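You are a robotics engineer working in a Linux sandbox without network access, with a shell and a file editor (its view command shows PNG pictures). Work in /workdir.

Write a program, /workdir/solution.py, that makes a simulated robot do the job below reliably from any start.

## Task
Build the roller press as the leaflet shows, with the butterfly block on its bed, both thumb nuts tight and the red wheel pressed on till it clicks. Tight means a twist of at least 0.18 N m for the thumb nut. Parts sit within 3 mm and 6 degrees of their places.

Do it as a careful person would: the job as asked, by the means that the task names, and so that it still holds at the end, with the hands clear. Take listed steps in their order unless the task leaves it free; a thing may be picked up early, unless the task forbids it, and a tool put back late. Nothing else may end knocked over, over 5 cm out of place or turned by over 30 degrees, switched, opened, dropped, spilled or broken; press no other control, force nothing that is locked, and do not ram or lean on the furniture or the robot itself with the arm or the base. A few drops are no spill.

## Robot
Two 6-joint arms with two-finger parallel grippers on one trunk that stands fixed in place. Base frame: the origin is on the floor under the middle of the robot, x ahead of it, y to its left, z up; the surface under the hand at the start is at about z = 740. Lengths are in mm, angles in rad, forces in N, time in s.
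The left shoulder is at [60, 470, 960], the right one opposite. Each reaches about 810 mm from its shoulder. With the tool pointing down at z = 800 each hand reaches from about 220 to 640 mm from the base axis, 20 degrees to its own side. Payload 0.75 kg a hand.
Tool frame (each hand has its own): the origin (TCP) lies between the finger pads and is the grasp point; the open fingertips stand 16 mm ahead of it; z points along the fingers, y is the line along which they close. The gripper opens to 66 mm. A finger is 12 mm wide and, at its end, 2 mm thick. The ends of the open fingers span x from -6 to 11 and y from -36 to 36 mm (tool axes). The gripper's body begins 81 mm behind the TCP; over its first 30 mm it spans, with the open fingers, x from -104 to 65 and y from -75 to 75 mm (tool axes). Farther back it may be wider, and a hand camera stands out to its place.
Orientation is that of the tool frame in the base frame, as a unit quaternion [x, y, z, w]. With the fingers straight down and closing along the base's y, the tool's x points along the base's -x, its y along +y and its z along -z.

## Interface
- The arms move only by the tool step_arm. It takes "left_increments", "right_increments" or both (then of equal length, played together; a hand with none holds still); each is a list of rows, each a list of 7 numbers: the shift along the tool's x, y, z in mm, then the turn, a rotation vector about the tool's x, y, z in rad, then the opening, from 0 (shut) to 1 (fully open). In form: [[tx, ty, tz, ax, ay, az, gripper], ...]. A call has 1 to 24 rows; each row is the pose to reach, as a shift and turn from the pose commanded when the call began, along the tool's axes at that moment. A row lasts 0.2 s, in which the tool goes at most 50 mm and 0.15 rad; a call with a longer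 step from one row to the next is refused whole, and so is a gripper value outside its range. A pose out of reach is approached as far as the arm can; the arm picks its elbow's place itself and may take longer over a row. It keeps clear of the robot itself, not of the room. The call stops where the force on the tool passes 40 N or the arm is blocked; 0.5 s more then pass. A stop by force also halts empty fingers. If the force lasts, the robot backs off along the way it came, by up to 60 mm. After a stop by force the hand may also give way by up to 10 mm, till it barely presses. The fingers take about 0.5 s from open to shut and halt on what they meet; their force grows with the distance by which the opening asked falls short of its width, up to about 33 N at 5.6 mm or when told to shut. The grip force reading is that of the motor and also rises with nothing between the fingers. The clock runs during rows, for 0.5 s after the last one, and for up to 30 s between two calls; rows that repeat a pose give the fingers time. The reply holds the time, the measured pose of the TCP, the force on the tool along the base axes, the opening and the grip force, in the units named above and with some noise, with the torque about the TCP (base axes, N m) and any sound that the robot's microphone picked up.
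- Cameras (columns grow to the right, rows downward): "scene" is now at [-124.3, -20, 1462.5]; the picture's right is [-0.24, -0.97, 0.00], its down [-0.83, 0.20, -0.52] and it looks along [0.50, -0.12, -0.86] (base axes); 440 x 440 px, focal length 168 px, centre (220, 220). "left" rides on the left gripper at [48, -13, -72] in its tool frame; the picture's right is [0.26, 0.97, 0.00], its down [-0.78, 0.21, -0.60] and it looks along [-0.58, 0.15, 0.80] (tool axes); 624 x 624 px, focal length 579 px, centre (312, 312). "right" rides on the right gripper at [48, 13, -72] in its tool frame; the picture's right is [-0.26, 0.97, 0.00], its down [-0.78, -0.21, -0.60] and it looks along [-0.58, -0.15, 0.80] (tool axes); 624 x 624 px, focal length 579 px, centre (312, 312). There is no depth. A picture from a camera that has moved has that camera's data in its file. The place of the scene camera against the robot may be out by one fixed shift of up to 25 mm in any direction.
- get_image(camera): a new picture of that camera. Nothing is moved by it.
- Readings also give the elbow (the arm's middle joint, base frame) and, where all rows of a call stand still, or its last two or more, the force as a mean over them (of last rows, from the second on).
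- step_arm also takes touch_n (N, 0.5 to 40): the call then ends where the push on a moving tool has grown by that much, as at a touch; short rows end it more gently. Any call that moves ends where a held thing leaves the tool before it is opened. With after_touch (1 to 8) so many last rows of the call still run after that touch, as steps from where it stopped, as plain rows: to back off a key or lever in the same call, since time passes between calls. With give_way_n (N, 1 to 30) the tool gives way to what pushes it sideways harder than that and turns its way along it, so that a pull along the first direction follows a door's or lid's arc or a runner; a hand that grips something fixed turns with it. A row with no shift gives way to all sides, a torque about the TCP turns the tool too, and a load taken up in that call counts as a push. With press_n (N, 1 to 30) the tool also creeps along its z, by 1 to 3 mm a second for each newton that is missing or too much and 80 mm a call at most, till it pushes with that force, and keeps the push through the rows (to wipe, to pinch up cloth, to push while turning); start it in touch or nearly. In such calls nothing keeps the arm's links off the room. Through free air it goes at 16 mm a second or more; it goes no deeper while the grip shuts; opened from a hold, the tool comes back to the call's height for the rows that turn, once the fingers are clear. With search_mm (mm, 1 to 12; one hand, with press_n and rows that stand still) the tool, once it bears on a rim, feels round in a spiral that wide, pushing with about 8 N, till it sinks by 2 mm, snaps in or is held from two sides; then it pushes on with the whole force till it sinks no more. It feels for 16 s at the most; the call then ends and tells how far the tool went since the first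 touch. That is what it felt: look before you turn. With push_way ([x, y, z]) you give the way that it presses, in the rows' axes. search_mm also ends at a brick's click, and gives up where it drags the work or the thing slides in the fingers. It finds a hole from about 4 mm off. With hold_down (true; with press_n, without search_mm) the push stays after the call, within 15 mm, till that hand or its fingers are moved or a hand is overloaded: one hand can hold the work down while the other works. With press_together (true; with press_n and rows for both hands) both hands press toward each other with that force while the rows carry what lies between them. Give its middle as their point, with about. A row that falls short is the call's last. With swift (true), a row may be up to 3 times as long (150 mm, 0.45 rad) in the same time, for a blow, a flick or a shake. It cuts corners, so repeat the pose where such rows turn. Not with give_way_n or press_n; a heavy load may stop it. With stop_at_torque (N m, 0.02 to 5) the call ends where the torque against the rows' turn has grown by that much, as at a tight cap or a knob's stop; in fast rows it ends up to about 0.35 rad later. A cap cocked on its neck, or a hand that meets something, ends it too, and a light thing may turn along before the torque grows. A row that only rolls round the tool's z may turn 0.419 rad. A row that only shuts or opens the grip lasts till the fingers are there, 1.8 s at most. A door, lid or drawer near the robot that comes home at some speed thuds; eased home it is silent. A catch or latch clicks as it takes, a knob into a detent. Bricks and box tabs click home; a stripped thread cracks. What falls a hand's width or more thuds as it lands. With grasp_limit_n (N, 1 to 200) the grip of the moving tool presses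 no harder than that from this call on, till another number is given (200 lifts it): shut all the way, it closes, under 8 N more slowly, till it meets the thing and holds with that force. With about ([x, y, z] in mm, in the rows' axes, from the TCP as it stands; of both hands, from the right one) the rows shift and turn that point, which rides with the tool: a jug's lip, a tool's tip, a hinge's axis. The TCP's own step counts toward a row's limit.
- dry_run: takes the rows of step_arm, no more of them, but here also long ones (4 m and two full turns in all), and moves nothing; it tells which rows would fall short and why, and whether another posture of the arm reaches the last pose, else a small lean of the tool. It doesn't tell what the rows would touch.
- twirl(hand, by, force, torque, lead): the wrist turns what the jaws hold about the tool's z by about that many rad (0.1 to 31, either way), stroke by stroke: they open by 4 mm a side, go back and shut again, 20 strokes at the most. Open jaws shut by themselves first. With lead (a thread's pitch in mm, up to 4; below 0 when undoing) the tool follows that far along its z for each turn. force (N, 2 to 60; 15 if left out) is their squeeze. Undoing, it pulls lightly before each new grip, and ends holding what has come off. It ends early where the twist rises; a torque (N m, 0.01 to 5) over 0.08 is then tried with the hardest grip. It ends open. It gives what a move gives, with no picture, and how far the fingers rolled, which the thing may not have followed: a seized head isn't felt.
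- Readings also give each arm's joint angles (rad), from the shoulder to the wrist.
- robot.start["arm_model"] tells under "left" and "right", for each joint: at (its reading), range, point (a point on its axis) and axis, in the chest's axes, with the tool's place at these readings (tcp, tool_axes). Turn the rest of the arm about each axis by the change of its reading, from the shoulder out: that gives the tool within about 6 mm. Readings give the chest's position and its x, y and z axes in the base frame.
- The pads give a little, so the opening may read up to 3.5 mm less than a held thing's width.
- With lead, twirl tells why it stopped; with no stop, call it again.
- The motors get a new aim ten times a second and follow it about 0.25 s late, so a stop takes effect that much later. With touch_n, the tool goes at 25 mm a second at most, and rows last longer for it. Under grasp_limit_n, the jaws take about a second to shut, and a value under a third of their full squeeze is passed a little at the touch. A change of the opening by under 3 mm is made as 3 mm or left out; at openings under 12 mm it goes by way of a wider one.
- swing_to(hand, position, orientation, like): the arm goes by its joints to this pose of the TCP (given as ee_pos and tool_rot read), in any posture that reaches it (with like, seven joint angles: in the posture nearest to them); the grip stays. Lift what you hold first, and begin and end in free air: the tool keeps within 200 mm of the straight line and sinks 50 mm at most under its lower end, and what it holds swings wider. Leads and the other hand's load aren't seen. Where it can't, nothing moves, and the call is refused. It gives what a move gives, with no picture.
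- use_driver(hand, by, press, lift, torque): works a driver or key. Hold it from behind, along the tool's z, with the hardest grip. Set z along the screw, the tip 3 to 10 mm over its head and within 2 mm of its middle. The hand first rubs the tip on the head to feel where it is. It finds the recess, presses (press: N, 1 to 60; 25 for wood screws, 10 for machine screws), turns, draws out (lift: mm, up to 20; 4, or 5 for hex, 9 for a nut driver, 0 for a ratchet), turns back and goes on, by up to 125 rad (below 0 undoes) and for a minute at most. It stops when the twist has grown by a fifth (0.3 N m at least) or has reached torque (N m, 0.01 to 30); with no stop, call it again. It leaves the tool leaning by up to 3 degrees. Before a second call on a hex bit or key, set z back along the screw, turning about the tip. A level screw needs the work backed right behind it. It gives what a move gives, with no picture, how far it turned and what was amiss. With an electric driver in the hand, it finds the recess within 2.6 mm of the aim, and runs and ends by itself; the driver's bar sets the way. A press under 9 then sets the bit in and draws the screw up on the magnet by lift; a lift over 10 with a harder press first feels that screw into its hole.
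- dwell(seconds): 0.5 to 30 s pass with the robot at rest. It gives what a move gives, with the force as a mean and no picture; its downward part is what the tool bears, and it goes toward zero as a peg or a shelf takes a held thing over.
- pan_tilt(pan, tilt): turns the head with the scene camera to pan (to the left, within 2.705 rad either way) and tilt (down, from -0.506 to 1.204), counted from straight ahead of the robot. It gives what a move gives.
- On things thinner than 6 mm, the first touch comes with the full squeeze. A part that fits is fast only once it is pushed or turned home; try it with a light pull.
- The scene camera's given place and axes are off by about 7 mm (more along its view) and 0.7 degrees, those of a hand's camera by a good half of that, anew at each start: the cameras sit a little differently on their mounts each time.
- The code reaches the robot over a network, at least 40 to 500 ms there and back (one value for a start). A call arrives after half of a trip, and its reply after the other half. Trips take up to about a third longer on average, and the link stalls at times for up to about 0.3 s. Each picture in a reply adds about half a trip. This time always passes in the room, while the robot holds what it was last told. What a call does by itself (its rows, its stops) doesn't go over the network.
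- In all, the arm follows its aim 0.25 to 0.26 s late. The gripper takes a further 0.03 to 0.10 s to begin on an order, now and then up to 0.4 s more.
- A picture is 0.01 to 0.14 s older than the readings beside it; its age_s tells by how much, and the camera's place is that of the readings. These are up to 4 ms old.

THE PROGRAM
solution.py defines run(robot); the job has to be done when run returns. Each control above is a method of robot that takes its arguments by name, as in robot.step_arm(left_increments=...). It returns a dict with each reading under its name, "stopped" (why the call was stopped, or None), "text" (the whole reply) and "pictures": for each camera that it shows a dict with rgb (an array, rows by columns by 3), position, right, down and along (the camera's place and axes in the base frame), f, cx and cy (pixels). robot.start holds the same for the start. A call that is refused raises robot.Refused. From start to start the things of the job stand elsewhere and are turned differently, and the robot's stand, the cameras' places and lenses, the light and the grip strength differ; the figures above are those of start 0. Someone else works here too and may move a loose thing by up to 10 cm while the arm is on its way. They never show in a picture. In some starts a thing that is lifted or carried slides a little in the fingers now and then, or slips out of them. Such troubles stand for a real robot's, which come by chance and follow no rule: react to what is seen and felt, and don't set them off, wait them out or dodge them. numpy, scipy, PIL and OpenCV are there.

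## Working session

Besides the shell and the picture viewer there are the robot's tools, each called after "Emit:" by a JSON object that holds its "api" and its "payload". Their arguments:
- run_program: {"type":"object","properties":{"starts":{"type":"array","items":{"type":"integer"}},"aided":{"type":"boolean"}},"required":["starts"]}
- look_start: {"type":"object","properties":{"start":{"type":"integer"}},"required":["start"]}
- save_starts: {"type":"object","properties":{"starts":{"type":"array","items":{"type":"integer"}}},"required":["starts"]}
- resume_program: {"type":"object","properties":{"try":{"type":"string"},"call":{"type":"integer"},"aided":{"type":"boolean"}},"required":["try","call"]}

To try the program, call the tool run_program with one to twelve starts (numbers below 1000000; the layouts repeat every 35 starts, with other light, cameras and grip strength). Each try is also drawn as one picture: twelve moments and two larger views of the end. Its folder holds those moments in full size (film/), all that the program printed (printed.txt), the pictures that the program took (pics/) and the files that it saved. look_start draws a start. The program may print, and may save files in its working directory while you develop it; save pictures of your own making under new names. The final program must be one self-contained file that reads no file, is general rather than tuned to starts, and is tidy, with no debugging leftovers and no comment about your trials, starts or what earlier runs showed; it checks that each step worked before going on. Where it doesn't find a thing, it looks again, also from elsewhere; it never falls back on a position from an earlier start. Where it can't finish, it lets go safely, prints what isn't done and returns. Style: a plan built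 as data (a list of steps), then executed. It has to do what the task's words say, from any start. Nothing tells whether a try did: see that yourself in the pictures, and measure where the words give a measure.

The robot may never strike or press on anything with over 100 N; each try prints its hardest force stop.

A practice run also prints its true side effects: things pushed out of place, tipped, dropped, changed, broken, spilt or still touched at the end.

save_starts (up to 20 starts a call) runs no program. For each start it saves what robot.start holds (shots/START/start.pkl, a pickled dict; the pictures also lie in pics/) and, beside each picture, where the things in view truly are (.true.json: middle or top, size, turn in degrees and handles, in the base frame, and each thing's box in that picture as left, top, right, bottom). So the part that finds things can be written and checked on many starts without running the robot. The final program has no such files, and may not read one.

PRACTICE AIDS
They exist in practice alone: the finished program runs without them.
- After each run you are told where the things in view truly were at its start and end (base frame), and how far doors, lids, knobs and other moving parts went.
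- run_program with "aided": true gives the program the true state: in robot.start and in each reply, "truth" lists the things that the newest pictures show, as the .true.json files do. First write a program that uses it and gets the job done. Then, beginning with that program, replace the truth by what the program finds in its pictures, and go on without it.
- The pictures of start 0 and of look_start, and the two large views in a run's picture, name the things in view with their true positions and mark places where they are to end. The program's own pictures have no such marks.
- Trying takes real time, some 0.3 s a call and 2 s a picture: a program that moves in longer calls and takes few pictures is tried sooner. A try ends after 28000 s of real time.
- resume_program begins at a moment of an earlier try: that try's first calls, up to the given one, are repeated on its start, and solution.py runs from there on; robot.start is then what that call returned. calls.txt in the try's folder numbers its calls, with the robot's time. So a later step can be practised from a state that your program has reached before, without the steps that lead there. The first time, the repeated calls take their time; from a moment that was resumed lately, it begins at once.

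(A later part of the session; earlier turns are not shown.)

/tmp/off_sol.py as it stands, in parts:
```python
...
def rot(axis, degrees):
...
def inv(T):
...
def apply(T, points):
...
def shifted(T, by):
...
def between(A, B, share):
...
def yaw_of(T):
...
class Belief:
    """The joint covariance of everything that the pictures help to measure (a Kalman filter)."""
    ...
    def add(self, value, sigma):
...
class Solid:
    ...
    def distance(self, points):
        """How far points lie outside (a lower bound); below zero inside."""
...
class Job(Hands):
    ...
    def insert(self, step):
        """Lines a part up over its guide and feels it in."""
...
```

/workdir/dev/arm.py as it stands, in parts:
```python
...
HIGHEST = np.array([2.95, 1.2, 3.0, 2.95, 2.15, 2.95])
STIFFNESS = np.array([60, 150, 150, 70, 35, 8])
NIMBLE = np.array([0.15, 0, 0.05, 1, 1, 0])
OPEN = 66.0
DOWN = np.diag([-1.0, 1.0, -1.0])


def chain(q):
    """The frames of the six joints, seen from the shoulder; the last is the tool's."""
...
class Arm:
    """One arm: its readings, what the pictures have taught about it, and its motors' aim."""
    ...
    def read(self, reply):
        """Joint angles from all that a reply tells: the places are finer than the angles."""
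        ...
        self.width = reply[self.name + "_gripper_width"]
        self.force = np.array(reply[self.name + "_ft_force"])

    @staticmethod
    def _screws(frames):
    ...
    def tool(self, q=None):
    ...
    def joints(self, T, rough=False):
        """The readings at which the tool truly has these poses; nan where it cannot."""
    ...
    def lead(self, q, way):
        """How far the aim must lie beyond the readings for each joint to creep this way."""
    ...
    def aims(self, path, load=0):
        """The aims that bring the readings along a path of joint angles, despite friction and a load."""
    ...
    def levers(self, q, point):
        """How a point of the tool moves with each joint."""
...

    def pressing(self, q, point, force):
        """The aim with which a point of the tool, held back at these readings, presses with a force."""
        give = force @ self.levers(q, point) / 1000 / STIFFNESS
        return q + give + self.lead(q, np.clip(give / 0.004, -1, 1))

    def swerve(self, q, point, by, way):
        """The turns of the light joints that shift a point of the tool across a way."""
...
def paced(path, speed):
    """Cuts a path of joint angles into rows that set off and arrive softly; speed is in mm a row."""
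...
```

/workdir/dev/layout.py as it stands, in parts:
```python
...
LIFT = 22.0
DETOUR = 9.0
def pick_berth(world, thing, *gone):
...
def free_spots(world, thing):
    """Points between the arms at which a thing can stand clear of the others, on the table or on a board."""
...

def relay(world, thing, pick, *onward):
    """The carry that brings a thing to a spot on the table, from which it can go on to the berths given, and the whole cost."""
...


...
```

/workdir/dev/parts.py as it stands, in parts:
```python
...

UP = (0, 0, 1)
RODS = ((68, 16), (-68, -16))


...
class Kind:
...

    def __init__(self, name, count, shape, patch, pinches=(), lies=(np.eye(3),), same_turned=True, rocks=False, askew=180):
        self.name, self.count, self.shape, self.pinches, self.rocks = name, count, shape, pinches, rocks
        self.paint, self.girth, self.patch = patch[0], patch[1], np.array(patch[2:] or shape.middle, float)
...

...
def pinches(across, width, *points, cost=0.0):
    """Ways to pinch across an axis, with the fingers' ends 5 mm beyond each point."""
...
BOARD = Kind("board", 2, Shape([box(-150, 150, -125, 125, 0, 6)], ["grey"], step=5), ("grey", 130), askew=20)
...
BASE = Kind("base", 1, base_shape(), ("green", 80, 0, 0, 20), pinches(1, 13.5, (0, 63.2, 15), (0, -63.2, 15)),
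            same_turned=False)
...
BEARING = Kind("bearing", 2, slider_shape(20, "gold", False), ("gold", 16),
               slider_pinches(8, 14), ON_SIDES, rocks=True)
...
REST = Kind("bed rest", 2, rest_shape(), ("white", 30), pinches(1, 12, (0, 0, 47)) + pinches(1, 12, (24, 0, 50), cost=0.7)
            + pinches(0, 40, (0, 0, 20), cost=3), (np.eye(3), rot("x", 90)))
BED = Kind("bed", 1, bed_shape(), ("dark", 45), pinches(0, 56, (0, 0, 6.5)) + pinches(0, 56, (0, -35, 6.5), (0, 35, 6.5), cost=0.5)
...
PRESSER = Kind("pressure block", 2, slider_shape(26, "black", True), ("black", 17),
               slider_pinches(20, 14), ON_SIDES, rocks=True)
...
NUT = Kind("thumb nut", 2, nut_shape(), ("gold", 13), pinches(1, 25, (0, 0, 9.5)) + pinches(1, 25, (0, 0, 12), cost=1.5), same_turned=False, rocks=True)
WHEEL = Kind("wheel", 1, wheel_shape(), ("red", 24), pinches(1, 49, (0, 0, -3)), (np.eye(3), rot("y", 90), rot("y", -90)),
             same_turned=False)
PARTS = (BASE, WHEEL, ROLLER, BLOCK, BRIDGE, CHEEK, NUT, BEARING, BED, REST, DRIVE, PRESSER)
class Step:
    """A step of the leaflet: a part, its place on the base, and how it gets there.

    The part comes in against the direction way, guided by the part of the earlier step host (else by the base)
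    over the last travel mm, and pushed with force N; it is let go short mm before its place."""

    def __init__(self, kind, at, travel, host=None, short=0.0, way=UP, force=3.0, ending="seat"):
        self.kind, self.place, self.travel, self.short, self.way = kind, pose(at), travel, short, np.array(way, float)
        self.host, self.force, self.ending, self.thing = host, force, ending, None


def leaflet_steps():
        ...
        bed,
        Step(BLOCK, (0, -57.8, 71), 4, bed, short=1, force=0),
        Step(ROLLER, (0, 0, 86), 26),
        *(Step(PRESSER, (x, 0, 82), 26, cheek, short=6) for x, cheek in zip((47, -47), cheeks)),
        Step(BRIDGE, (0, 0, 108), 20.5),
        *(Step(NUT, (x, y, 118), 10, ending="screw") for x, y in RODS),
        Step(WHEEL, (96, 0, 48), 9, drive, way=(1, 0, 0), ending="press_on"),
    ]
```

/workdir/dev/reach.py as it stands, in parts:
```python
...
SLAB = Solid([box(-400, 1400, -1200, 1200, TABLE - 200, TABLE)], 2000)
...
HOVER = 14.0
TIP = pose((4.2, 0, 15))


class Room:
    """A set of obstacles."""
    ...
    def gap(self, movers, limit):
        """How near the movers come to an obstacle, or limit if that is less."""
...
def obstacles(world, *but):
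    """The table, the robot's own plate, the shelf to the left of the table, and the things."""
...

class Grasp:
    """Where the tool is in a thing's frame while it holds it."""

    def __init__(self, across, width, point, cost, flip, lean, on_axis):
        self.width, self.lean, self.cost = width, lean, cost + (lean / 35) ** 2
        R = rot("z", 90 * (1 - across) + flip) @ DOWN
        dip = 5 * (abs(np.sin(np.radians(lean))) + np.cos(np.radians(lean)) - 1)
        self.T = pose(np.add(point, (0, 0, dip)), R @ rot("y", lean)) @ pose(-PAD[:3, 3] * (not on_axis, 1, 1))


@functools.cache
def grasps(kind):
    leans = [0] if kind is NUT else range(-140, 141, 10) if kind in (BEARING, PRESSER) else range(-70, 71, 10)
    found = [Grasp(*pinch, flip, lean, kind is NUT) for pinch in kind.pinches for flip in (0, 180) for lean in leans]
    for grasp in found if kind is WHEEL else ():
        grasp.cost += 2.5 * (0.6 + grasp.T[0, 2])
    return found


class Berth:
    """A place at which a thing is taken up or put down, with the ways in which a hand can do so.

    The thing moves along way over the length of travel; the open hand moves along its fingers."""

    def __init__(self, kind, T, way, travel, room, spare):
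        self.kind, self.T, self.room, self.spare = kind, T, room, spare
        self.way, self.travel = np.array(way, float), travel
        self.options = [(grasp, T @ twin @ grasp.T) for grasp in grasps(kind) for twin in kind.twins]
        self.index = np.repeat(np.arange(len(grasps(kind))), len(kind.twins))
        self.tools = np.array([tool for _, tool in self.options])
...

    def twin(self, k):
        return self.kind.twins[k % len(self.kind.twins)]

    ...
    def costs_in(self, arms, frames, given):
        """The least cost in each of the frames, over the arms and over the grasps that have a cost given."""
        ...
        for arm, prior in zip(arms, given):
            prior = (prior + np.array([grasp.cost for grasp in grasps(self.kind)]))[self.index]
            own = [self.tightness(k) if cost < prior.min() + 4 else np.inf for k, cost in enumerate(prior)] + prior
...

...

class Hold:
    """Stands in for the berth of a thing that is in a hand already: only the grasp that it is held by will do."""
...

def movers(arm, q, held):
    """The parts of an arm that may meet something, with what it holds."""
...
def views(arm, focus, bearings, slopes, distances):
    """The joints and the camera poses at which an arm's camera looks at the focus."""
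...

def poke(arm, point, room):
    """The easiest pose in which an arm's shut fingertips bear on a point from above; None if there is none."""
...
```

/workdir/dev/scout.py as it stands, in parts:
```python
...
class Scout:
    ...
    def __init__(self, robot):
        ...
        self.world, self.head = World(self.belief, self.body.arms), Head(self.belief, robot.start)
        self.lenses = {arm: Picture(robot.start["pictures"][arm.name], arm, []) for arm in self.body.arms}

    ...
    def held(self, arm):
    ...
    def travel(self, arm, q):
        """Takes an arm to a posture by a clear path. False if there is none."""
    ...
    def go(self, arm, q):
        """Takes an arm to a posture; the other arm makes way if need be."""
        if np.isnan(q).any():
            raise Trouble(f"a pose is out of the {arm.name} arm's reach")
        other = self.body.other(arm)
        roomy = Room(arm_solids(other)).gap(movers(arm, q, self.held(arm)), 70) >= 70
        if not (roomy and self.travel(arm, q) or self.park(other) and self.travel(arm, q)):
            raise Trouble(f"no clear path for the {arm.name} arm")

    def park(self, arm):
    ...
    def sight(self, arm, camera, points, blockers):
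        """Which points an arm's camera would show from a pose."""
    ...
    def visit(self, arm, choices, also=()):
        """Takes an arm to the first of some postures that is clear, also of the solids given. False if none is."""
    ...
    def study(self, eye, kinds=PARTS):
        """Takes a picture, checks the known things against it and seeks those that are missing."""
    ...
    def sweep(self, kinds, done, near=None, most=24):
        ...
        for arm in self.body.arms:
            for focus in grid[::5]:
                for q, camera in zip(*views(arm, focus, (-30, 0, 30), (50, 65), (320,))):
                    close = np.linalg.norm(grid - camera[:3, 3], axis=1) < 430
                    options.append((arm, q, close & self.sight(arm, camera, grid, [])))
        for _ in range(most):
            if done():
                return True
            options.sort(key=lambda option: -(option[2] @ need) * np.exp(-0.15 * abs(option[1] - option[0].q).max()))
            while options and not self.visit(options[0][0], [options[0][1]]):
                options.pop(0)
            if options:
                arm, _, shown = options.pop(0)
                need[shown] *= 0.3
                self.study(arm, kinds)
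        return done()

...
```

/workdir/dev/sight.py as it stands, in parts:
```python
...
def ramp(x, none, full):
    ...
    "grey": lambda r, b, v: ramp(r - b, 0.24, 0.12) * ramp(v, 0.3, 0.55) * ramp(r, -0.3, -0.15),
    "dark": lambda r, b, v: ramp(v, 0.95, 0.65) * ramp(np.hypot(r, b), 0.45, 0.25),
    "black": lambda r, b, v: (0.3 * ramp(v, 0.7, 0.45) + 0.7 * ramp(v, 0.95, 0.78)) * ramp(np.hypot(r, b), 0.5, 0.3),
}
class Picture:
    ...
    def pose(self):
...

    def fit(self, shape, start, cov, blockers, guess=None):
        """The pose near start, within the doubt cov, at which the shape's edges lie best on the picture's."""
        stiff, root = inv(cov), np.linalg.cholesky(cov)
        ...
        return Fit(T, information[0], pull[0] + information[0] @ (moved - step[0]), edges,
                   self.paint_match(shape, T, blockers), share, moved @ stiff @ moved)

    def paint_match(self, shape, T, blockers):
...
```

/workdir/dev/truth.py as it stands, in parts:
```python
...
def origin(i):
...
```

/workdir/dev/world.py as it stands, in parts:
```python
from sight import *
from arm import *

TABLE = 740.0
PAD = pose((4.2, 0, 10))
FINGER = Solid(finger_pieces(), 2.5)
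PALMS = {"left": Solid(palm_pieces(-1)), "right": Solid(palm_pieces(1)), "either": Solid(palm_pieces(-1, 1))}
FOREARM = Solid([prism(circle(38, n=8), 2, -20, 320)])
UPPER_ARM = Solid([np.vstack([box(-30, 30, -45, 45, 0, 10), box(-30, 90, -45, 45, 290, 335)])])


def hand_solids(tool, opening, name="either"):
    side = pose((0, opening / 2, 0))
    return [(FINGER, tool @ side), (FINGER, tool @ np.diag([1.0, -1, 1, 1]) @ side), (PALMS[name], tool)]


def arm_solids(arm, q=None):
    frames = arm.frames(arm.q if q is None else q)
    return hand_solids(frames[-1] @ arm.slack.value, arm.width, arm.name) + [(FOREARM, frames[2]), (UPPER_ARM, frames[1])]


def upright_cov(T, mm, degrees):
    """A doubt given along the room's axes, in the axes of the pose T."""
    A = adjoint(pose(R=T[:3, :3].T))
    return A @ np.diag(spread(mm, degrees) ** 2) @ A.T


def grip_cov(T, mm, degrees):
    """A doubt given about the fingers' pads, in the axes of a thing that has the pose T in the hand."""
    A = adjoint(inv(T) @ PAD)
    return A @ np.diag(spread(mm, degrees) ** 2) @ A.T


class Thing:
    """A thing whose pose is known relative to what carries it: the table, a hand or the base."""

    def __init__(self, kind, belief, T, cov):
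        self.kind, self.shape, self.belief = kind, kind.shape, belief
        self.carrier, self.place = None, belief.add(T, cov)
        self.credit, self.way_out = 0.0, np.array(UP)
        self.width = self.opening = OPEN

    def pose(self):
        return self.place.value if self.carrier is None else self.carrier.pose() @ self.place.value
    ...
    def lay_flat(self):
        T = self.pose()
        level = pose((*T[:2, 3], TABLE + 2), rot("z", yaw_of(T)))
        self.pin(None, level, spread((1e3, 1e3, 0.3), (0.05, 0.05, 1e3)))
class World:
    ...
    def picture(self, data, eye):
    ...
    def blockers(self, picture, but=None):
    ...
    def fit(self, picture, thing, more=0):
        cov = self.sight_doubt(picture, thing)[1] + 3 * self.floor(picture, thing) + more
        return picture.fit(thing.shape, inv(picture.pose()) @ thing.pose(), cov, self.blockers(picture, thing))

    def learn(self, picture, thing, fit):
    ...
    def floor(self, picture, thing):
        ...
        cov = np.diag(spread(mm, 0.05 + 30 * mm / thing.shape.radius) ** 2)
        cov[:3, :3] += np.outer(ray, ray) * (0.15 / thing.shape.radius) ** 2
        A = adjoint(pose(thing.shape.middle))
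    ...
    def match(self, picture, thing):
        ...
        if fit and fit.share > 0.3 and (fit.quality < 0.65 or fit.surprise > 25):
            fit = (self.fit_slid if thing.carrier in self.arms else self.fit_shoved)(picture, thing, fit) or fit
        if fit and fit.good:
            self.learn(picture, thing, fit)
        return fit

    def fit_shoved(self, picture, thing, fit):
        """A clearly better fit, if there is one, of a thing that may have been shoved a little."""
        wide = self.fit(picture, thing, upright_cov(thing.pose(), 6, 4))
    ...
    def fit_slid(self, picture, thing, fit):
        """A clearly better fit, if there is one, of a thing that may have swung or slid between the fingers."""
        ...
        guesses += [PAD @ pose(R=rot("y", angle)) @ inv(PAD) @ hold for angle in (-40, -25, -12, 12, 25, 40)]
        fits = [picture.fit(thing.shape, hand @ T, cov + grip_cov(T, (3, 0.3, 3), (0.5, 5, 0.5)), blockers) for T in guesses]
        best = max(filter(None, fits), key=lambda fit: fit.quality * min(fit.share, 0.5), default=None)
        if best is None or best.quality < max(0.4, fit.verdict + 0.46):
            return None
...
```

```bash
cd /workdir; cp -r dev bak/dev_026; cd dev; cat /tmp/rep.out | tail -2; python3 - <<'E'
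import re
def sub(f,*pairs):
    s=open(f).read()
    for a,b in zip(pairs[::2],pairs[1::2]):
        assert s.count(a)==1,(f,s.count(a),a)
        s=s.replace(a,b)
    open(f,'w').write(s)
sub('arm.py',
'np.array([60, 150, 150, 70, 35, 8])','np.array([68, 240, 210, 70, 35, 8])',
'''        self.opening = OPEN

''','''        self.opening, self.adrift = OPEN, True

''',
'''        self.force = np.array(reply[self.name + "_ft_force"])
''','''        self.force = np.array(reply[self.name + "_ft_force"])
        self.twist = reply[self.name + "_torque"] @ f[5][:3, 2]
''',
'''    def pressing(self, q, point, force):
        """The aim with which a point of the tool, held back at these readings, presses with a force."""
        give = force @ self.levers(q, point) / 1000 / STIFFNESS
        return q + give + self.lead(q, np.clip(give / 0.004, -1, 1))
''','''    def pressing(self, q, force, rub=1):
        """The aim with which the pads, held back at these readings, press with a force, on top of a share of the friction."""
        give = force @ self.levers(q, PAD[:3, 3]) / 1000 / STIFFNESS
        return q + give + self.lead(q, rub * np.clip(give / 0.004, -1, 1))

    def at_ease(self):
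        """The aim that pulls the joints neither way, so that they do not creep."""
        return self.q + self.lead(self.q, 0)
''',
'DOWN = np.diag([-1.0, 1.0, -1.0])\n','DOWN = np.diag([-1.0, 1.0, -1.0])\nPAD = pose((4.2, 0, 10))\n')
open('body.py','w').write('''from arm import *


class Trouble(Exception):
    """Something did not go as planned; the step may be tried again."""


class Body:
    """Moves the arms and keeps their readings up to date."""

    def __init__(self, robot):
        self.robot, self.belief = robot, Belief()
        self.arms = [Arm(name, self.belief, robot.start) for name in ("left", "right")]
        self.left, self.right = self.arms
        self.reply, self.clicks = robot.start, 0

    def other(self, arm):
        return self.right if arm is self.left else self.left

    def note(self, reply):
        self.reply = reply
        self.clicks += "click" in reply["text"]
        for arm in self.arms:
            arm.read(reply)
        return reply

    def send(self, aims, **options):
        """Sends rows of aims for one arm or both."""
        for first in range(0, max(map(len, aims.values())), 24):
            batch = {arm: rows[first:first + 24] for arm, rows in aims.items()}
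            rows = {arm.name + "_increments": arm.rows(batch[arm], arm.opening) for arm in batch}
            reply = self.note(self.robot.step_arm(**rows, **options))
            stopped = reply["stopped"] or "out of reach" in reply["text"] and "the arm fell short of its pose"
            for arm in batch:
                arm.aim = arm.q if reply["stopped"] else arm.q + arm.lead(arm.q, arm.way) if stopped else batch[arm][-1]
                arm.adrift |= bool(stopped)
            if stopped:
                raise Trouble(stopped)

    def regain(self, arm):
        """Sets the aim anew, to where the arm is, after the robot has changed it by itself. For free air only."""
        aim = arm.at_ease()
        T = arm.shoulder @ chain(aim)[-1]
        self.note(self.robot.swing_to(hand=arm.name, position=T[:3, 3].tolist(),
                                      orientation=Rotation.from_matrix(T[:3, :3]).as_quat().tolist(),
                                      like=np.insert(aim * arm.signs, 2, 0).tolist()))
        arm.aim, arm.way, arm.adrift = aim, np.zeros(6), False

    def follow(self, arm, path, speed=30.0, free=True, load=0):
        """Moves along a path of joint angles. A move through free air teaches about the friction."""
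        if np.isnan(path).any():
            raise Trouble("a pose is out of reach")
        before = arm.q
        aims, arm.way = arm.aims(paced([arm.q, *path], speed), load)
        self.send({arm: aims})
        if free and not arm.adrift:
            arm.learn(before, path[-1])

    def line(self, arm, T, speed=12.0, free=True):
        """Moves the tool straight to a pose."""
        self.follow(arm, arm.joints(np.array([between(arm.tool(), T, k / 6) for k in range(1, 7)])), speed, free)

    def advance(self, arm, point, target, way):
        """Takes a point of the tool to a target ahead; the heavy joints keep to the way, the light ones steer."""
        q = arm.joints(shifted(arm.tool(), way * ((target - apply(arm.tool(), point)) @ way)))
        if not np.isnan(q).any():
            q += arm.swerve(q, point, target - apply(arm.tool(q), point), way)
        self.follow(arm, [q], 4.0, free=False)

    def strive(self, aims):
        """Shifts the aims of one arm or both, in step."""
        count = max(len(paced([arm.aim, aim], 12)) for arm, aim in aims.items())
        self.send({arm: np.linspace(arm.aim, aim, count + 1)[1:] for arm, aim in aims.items()})

    def relax(self, *arms):
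        self.strive({arm: arm.at_ease() for arm in arms})

    def roll(self, arm, angle):
        """Turns a hand about its own axis, by at most half a turn, till its last joint aims at an angle."""
        count = int(abs(angle - arm.aim[5]) / 0.35) + 1
        self.send({arm: np.linspace(arm.aim, [*arm.aim[:5], angle], count + 1)[1:]})

    def grip(self, arm, opening, force=200):
        arm.opening = opening
        self.send({arm: [arm.aim]}, grasp_limit_n=force)
''')
sub('sight.py',
'''    def fit(self, shape, start, cov, blockers, guess=None):
        """The pose near start, within the doubt cov, at which the shape's edges lie best on the picture's."""''',
'''    def fit(self, shape, start, cov, blockers, guess=None, known=False):
        """The pose near start, within the doubt cov, at which the shape's edges lie best on the picture's.

        The paint counts for little if it is known what the thing is."""''',
'''self.paint_match(shape, T, blockers), share,''','''max(self.paint_match(shape, T, blockers), 0.7 * known), share,''',
'''    "dark": lambda r, b, v: ramp(v, 0.95, 0.65) * ramp(np.hypot(r, b), 0.45, 0.25),
''','''    "dark": lambda r, b, v: (0.45 + 0.55 * ramp(v, 0.95, 0.65)) * ramp(v, 1.2, 1) * ramp(np.hypot(r, b), 0.45, 0.25),
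''')
sub('world.py',
'PAD = pose((4.2, 0, 10))\n','',
'''        level = pose((*T[:2, 3], TABLE + 2), rot("z", yaw_of(T)))''','''        level = pose((*T[:2, 3], TABLE + 2 * (self.kind is BASE)), rot("z", yaw_of(T)))''',
'''        return picture.fit(thing.shape, inv(picture.pose()) @ thing.pose(), cov, self.blockers(picture, thing))''',
'''        known = thing.carrier is not None or thing.credit > 1
        return picture.fit(thing.shape, inv(picture.pose()) @ thing.pose(), cov, self.blockers(picture, thing), known=known)''',
'''(0.15 / thing.shape.radius) ** 2''','''max(0.15 / thing.shape.radius, 0.005 * (thing.kind is not BASE)) ** 2''',
'''            fit = (self.fit_slid if thing.carrier in self.arms else self.fit_shoved)(picture, thing, fit) or fit
''','''            if thing.carrier is picture.eye:
                fit = self.fit_slid(picture, thing, fit) or fit
            elif thing.carrier not in self.arms:
                fit = self.fit_shoved(picture, thing, fit) or fit
''',
'''        fits = [picture.fit(thing.shape, hand @ T, cov + grip_cov(T, (3, 0.3, 3), (0.5, 5, 0.5)), blockers) for T in guesses]''',
'''        fits = [picture.fit(thing.shape, hand @ T, cov + grip_cov(T, (3, 0.5, 3), (0.5, 5, 0.5)), blockers, known=True) for T in guesses]''',
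'''best.quality < max(0.4, fit.verdict + 0.46)''','''best.quality < max(0.48, fit.verdict + 0.52)''',
'''        self.learn(picture, thing, fit)
        thing.credit = fit.share * fit.verdict
''','''        self.learn(picture, thing, fit)
        thing.credit = fit.share * fit.verdict
        if thing.kind is BOARD:
            thing.lay_flat()
''')
sub('parts.py',
'''self.name, self.count, self.shape, self.pinches, self.rocks = name, count, shape, pinches, rocks''','''self.name, self.count, self.shape, self.pinches, self.lies, self.rocks = name, count, shape, pinches, lies, rocks''',
'''pinches(0, 40, (0, 0, 20), cost=3)''','''pinches(0, 40, (0, 0, 16), (0, 0, 20), cost=3)''',
'''    over the last travel mm, and pushed with force N; it is let go short mm before its place."""

    def __init__(self, kind, at, travel, host=None, short=0.0, way=UP, force=3.0, ending="seat"):
        self.kind, self.place, self.travel, self.short, self.way = kind, pose(at), travel, short, np.array(way, float)
        self.host, self.force, self.ending, self.thing = host, force, ending, None
''','''    over the last travel mm. It has found the guide once it is in by bite mm, and is let go short mm before its place."""

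    def __init__(self, kind, at, travel, host=None, short=0.0, way=UP, bite=2.2, ending="seat"):
        self.kind, self.place, self.travel, self.short, self.way = kind, pose(at), travel, short, np.array(way, float)
        self.host, self.bite, self.ending, self.thing, self.fast = host, bite, ending, None, False
''',
'''4, bed, short=1, force=0)''','''4, bed, bite=1.5)''',
'''Step(PRESSER, (x, 0, 82), 26, cheek, short=6)''','''Step(PRESSER, (x, 0, 80), 28, cheek, short=9)''',
'''10, ending="screw")''','''10, bite=1.2, ending="screw")''',
'''Step(WHEEL, (96, 0, 48), 9, drive, way=(1, 0, 0), ending="press_on")''','''Step(WHEEL, (96, 0, 48), 12, drive, way=(1, 0, 0), bite=9, ending="press_on")''')
s=open('reach.py').read()
a,b=s.index('class Grasp:'),s.index('class Berth:')
s=s[:a]+'''class Grasp:
    """Where the tool is in a thing's frame while it holds it."""

    def __init__(self, T, width, cost=0.0):
        self.T, self.width, self.cost = T, width, cost


@functools.cache
def grasps(kind):
    """The grasps of a kind in which nothing but the pads touch it."""
    leans = [0] if kind is NUT else range(-140, 141, 10) if kind in (BEARING, PRESSER) else range(-70, 71, 10)
    itself, found = Room([(kind.shape, np.eye(4))]), []
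    for (across, width, point, cost), flip, lean in itertools.product(kind.pinches, (0, 180), leans):
        dip = 5 * (abs(np.sin(np.radians(lean))) + np.cos(np.radians(lean)) - 1)
        R = rot("z", 90 * (1 - across) + flip) @ DOWN @ rot("y", lean)
        T = pose(np.add(point, (0, 0, dip)), R) @ pose(-PAD[:3, 3] * (kind is not NUT, 1, 1))
        if all(itself.gap(hand_solids(T @ pose((0, 0, -back)), width + 6), 2) >= 2 for back in (0, 15, 30, 45)):
            found.append(Grasp(T, width, cost + (lean / 35) ** 2 + 2.5 * (0.6 + T[0, 2]) * (kind is WHEEL)))
    return found


'''+s[b:]
a,b=s.index('class Hold:'),s.index('def movers(')
s=s[:a]+'''class Anywhere(Berth):
    """Stands in for a berth that is yet to be chosen, and so counts as within easy reach."""

    def strains(self, arm):
        return np.where(self.crowding == np.inf, np.inf, 0)


class Hold:
    """Stands in for the berth of a thing that is in a hand already: only the grasp that it is held by will do."""

    def __init__(self, thing):
        self.arm, self.grasps = thing.carrier, [Grasp(inv(thing.place.value), thing.carrier.width + 0.8)]

    def best(self, arm):
        return [0], np.array([0 if arm is self.arm else np.inf])

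    def costs(self, arms):
        return [self.best(arm)[1] for arm in arms]


class Carry:
    """The easiest way for one of the arms to take a thing from one berth to another in one grip."""

    def __init__(self, thing, pick, place, arms):
        self.thing, self.pick, self.place = thing, pick, place.serving(pick.grasps)
        costs = np.add(pick.costs(arms), self.place.costs(arms)) + [grasp.cost for grasp in pick.grasps]
        a, g = np.unravel_index(costs.argmin(), costs.shape)
        self.cost, self.arm = costs[a, g], arms[a]
        self.taking, self.putting = pick.best(self.arm)[0][g], self.place.best(self.arm)[0][g]


'''+s[b:]
s=s[:s.index('def poke(')].rstrip('\n')+'\n'
open('reach.py','w').write(s)
sub('reach.py','TIP = pose((4.2, 0, 15))\n','',
'''    def __init__(self, kind, T, way, travel, room, spare):
        self.kind, self.T, self.room, self.spare = kind, T, room, spare
''','''    def __init__(self, kind, T, way, travel, room, spare, only=None):
        self.kind, self.T, self.room, self.spare, self.grasps = kind, T, room, spare, only or grasps(kind)
''',
'''for grasp in grasps(kind) for twin in kind.twins]
        self.index = np.repeat(np.arange(len(grasps(kind))), len(kind.twins))''','''for grasp in self.grasps for twin in kind.twins]
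        self.index = np.repeat(np.arange(len(self.grasps)), len(kind.twins))''',
'''    def twin(self, k):''','''    def serving(self, only):
        """The same berth for these grasps."""
        return self if only is self.grasps else Berth(self.kind, self.T, self.way, self.travel, self.room, self.spare, only)

    def twin(self, k):''',
'''[grasp.cost for grasp in grasps(self.kind)]''','''[grasp.cost for grasp in self.grasps]''')
s=open('layout.py').read()
s=s[:s.index('def relay(')]+'''def resting(kind, lie, sort=Berth):
    """The berth of a kind that lies in a given way on a bare top, with its middle over the origin."""
    corners = kind.shape.corners @ lie.T
    T = pose(-(lie @ kind.shape.middle) * (1, 1, 0) - (0, 0, corners[:, 2].min()), lie)
    return sort(kind, T, UP, LIFT, Room([(SLAB, pose((0, 0, -TABLE)))]), 10)


def relay(world, thing, pick, lie, *onward):
    """The cost of a detour by way of a spot on the table, from which the thing can go on to the berths given, and its first carry."""
    kind, spot = thing.kind, resting(thing.kind, lie)
    yaws = range(0, 360, 20) if kind is not NUT else [0]
    frames = np.array([pose(point, rot("z", yaw)) for point in free_spots(world, thing) for yaw in yaws])
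    room, best = Room(obstacles(world, thing)), (np.inf, None)
    if len(frames):
        costs = sum(spot.serving(berth.grasps).costs_in(world.arms, frames, berth.costs(world.arms)) for berth in (pick, *onward))
        for _ in range(12):
            k = costs.argmin()
            if costs[k] >= best[0] - 0.5:
                break
            real = Berth(kind, frames[k] @ spot.T, UP, LIFT, room, 10)
            carries = [Carry(thing, pick, real, world.arms), *(Carry(thing, real, place, world.arms) for place in onward)]
            best = cheapest([best, (sum(carry.cost for carry in carries), carries[0])])
            costs += 3 * (np.linalg.norm(frames[:, :3, 3] - frames[k, :3, 3], axis=1) < 30)
    return best


def cheapest(choices):
    return min([(np.inf, None), *choices], key=lambda choice: choice[0])


def next_carry(world, things, place):
    """The carry with which one of the things is best begun on its way to a place; None if there is none."""
    kind, direct = place.kind, [Carry(thing, pick_berth(world, thing), place, world.arms) for thing in things]
    best = cheapest((carry.cost, carry) for carry in direct)
    if best[0] > DETOUR:
        cost, carry = cheapest(relay(world, carry.thing, carry.pick, UPRIGHT, place) for carry in direct)
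        best = cheapest([best, (cost + DETOUR - 3, carry)])
    if best[1] is None:
        standing = resting(kind, UPRIGHT, Anywhere)
        best = cheapest(relay(world, carry.thing, carry.pick, lie, standing) for carry in direct for lie in kind.lies)
    return best[1]
'''
open('layout.py','w').write(s)
s=open('parts.py').read().replace('UP = (0, 0, 1)\n','UP = (0, 0, 1)\nUPRIGHT = np.eye(3)\n').replace('(np.eye(3),','(UPRIGHT,');open('parts.py','w').write(s)
sub('scout.py',
'''        other = self.body.other(arm)
        roomy = Room(arm_solids(other)).gap(movers(arm, q, self.held(arm)), 70) >= 70
        if not (roomy and self.travel(arm, q) or self.park(other) and self.travel(arm, q)):
''','''        other = self.body.other(arm)
        busy = other.opening < OPEN
        stays = busy or Room(arm_solids(other)).gap(movers(arm, q, self.held(arm)), 70) >= 70
        if not (stays and self.travel(arm, q) or not busy and self.park(other) and self.travel(arm, q)):
''',
'the other arm makes way if need be."""','the other arm makes way if need be, unless its hand is busy."""',
'''        self.lenses =''','''        self.dice = np.random.default_rng(0)
        self.lenses =''',
'''            for focus in grid[::5]:
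                for q, camera in zip(*views(arm, focus, (-30, 0, 30), (50, 65), (320,))):
                    close = np.linalg.norm(grid - camera[:3, 3], axis=1) < 430
                    options.append((arm, q, close & self.sight(arm, camera, grid, [])))
        for _ in range(most):
            if done():
                return True
            options.sort(key=lambda option: -(option[2] @ need) * np.exp(-0.15 * abs(option[1] - option[0].q).max()))
            while options and not self.visit(options[0][0], [options[0][1]]):
                options.pop(0)
            if options:
                arm, _, shown = options.pop(0)
                need[shown] *= 0.3
                self.study(arm, kinds)
''','''            for focus in self.dice.permutation(grid)[::5]:
                for q, camera in zip(*views(arm, focus, (-30, 0, 30), (50, 65, 80), (320,))):
                    close = np.linalg.norm(grid - camera[:3, 3], axis=1) < 430
                    options.append((arm, q, close & self.sight(arm, camera, grid, [])))
        for _ in range(most):
            if done():
                return True
            options.sort(key=lambda option: -(option[2] @ need) * np.exp(-0.15 * abs(option[1] - option[0].q).max()))
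            while options and not self.visit(options[0][0], [options[0][1]]):
                options.pop(0)
            if options:
                arm, _, shown = options.pop(0)
                self.study(arm, kinds)
                known = [(thing.shape, thing.pose()) for thing in self.world.real() if not thing.kind.fixed]
                camera = arm.camera()
                screens = [(solid, T) for solid, T in known if solid.radius > 22]
                clear = self.sight(arm, camera, grid, screens) | np.any([solid.distance(apply(inv(T), grid)) < 5 for solid, T in known], axis=0)
                need *= np.where(shown, np.where(clear, 0.3, 0.7), 1)
''')
E
cat > /tmp/t.py <<'E'
from dv import *
from layout import *
for k in PARTS:
    g=grasps(k);print(k.name,len(g),'of',len(k.pinches)*2*(1 if k is NUT else 29 if k in (BEARING,PRESSER) else 15), sorted({(x.width,round(np.degrees(np.arccos(-x.T[2,2])))) for x in g}) if k in (BASE,REST) else '')
E
python3 - < /tmp/t.py
```

```text
10 45s all at view 17: weak pressure block 0.49 | other: 
11 49s all at view None: | other: wheel:1.00
base 0 of 60 []
wheel 30 of 30 
top roller 30 of 30 
butterfly block 60 of 60 
bridge 55 of 60 
cheek 60 of 60 
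thumb nut 4 of 4 
bearing 232 of 232 
bed 105 of 120 
bed rest 68 of 120 [(12, 0), (12, 10), (12, 20), (12, 30), (12, 40), (12, 50), (12, 60), (12, 70), (40, 60), (40, 70)]
drive roller 26 of 30 
pressure block 232 of 232 
```

```bash
cd /workdir; ls; ls dev; wc -l dev/*.py
```

```text
bak
dev
pics
runs
shots
solution.py
start0
arm.py
belief.py
body.py
build.py
dv.py
fakeworld.py
feas.py
flow.py
geo.py
hands.py
job.py
kin.py
layout.py
lg.sh
main.py
mk.py
off.py
parts.py
parts0.py
plan_view.py
reach.py
rep.py
scout.py
sh.py
shape.py
sheet.py
sight.py
small.py
sum.py
tdet.py
tr.py
truth.py
vis0.py
world.py
x_dev.py
x_joint.py
x_noise.py
x_rep.py
x_spy.py
x_survey.py
x_try.py
   222 dev/arm.py
    58 dev/belief.py
    85 dev/body.py
    14 dev/build.py
    38 dev/dv.py
    20 dev/fakeworld.py
    16 dev/feas.py
    61 dev/flow.py
    93 dev/geo.py
   142 dev/hands.py
   280 dev/job.py
    22 dev/kin.py
   101 dev/layout.py
    12 dev/main.py
     9 dev/mk.py
     7 dev/off.py
   176 dev/parts.py
    30 dev/parts0.py
     8 dev/plan_view.py
   224 dev/reach.py
    56 dev/rep.py
   150 dev/scout.py
    13 dev/sh.py
   118 dev/shape.py
    14 dev/sheet.py
   245 dev/sight.py
    21 dev/small.py
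    24 dev/sum.py
    38 dev/tdet.py
     9 dev/tr.py
    14 dev/truth.py
   128 dev/vis0.py
   314 dev/world.py
    65 dev/x_dev.py
    15 dev/x_joint.py
    25 dev/x_noise.py
    21 dev/x_rep.py
    46 dev/x_spy.py
    43 dev/x_survey.py
    18 dev/x_try.py
  2995 total
```

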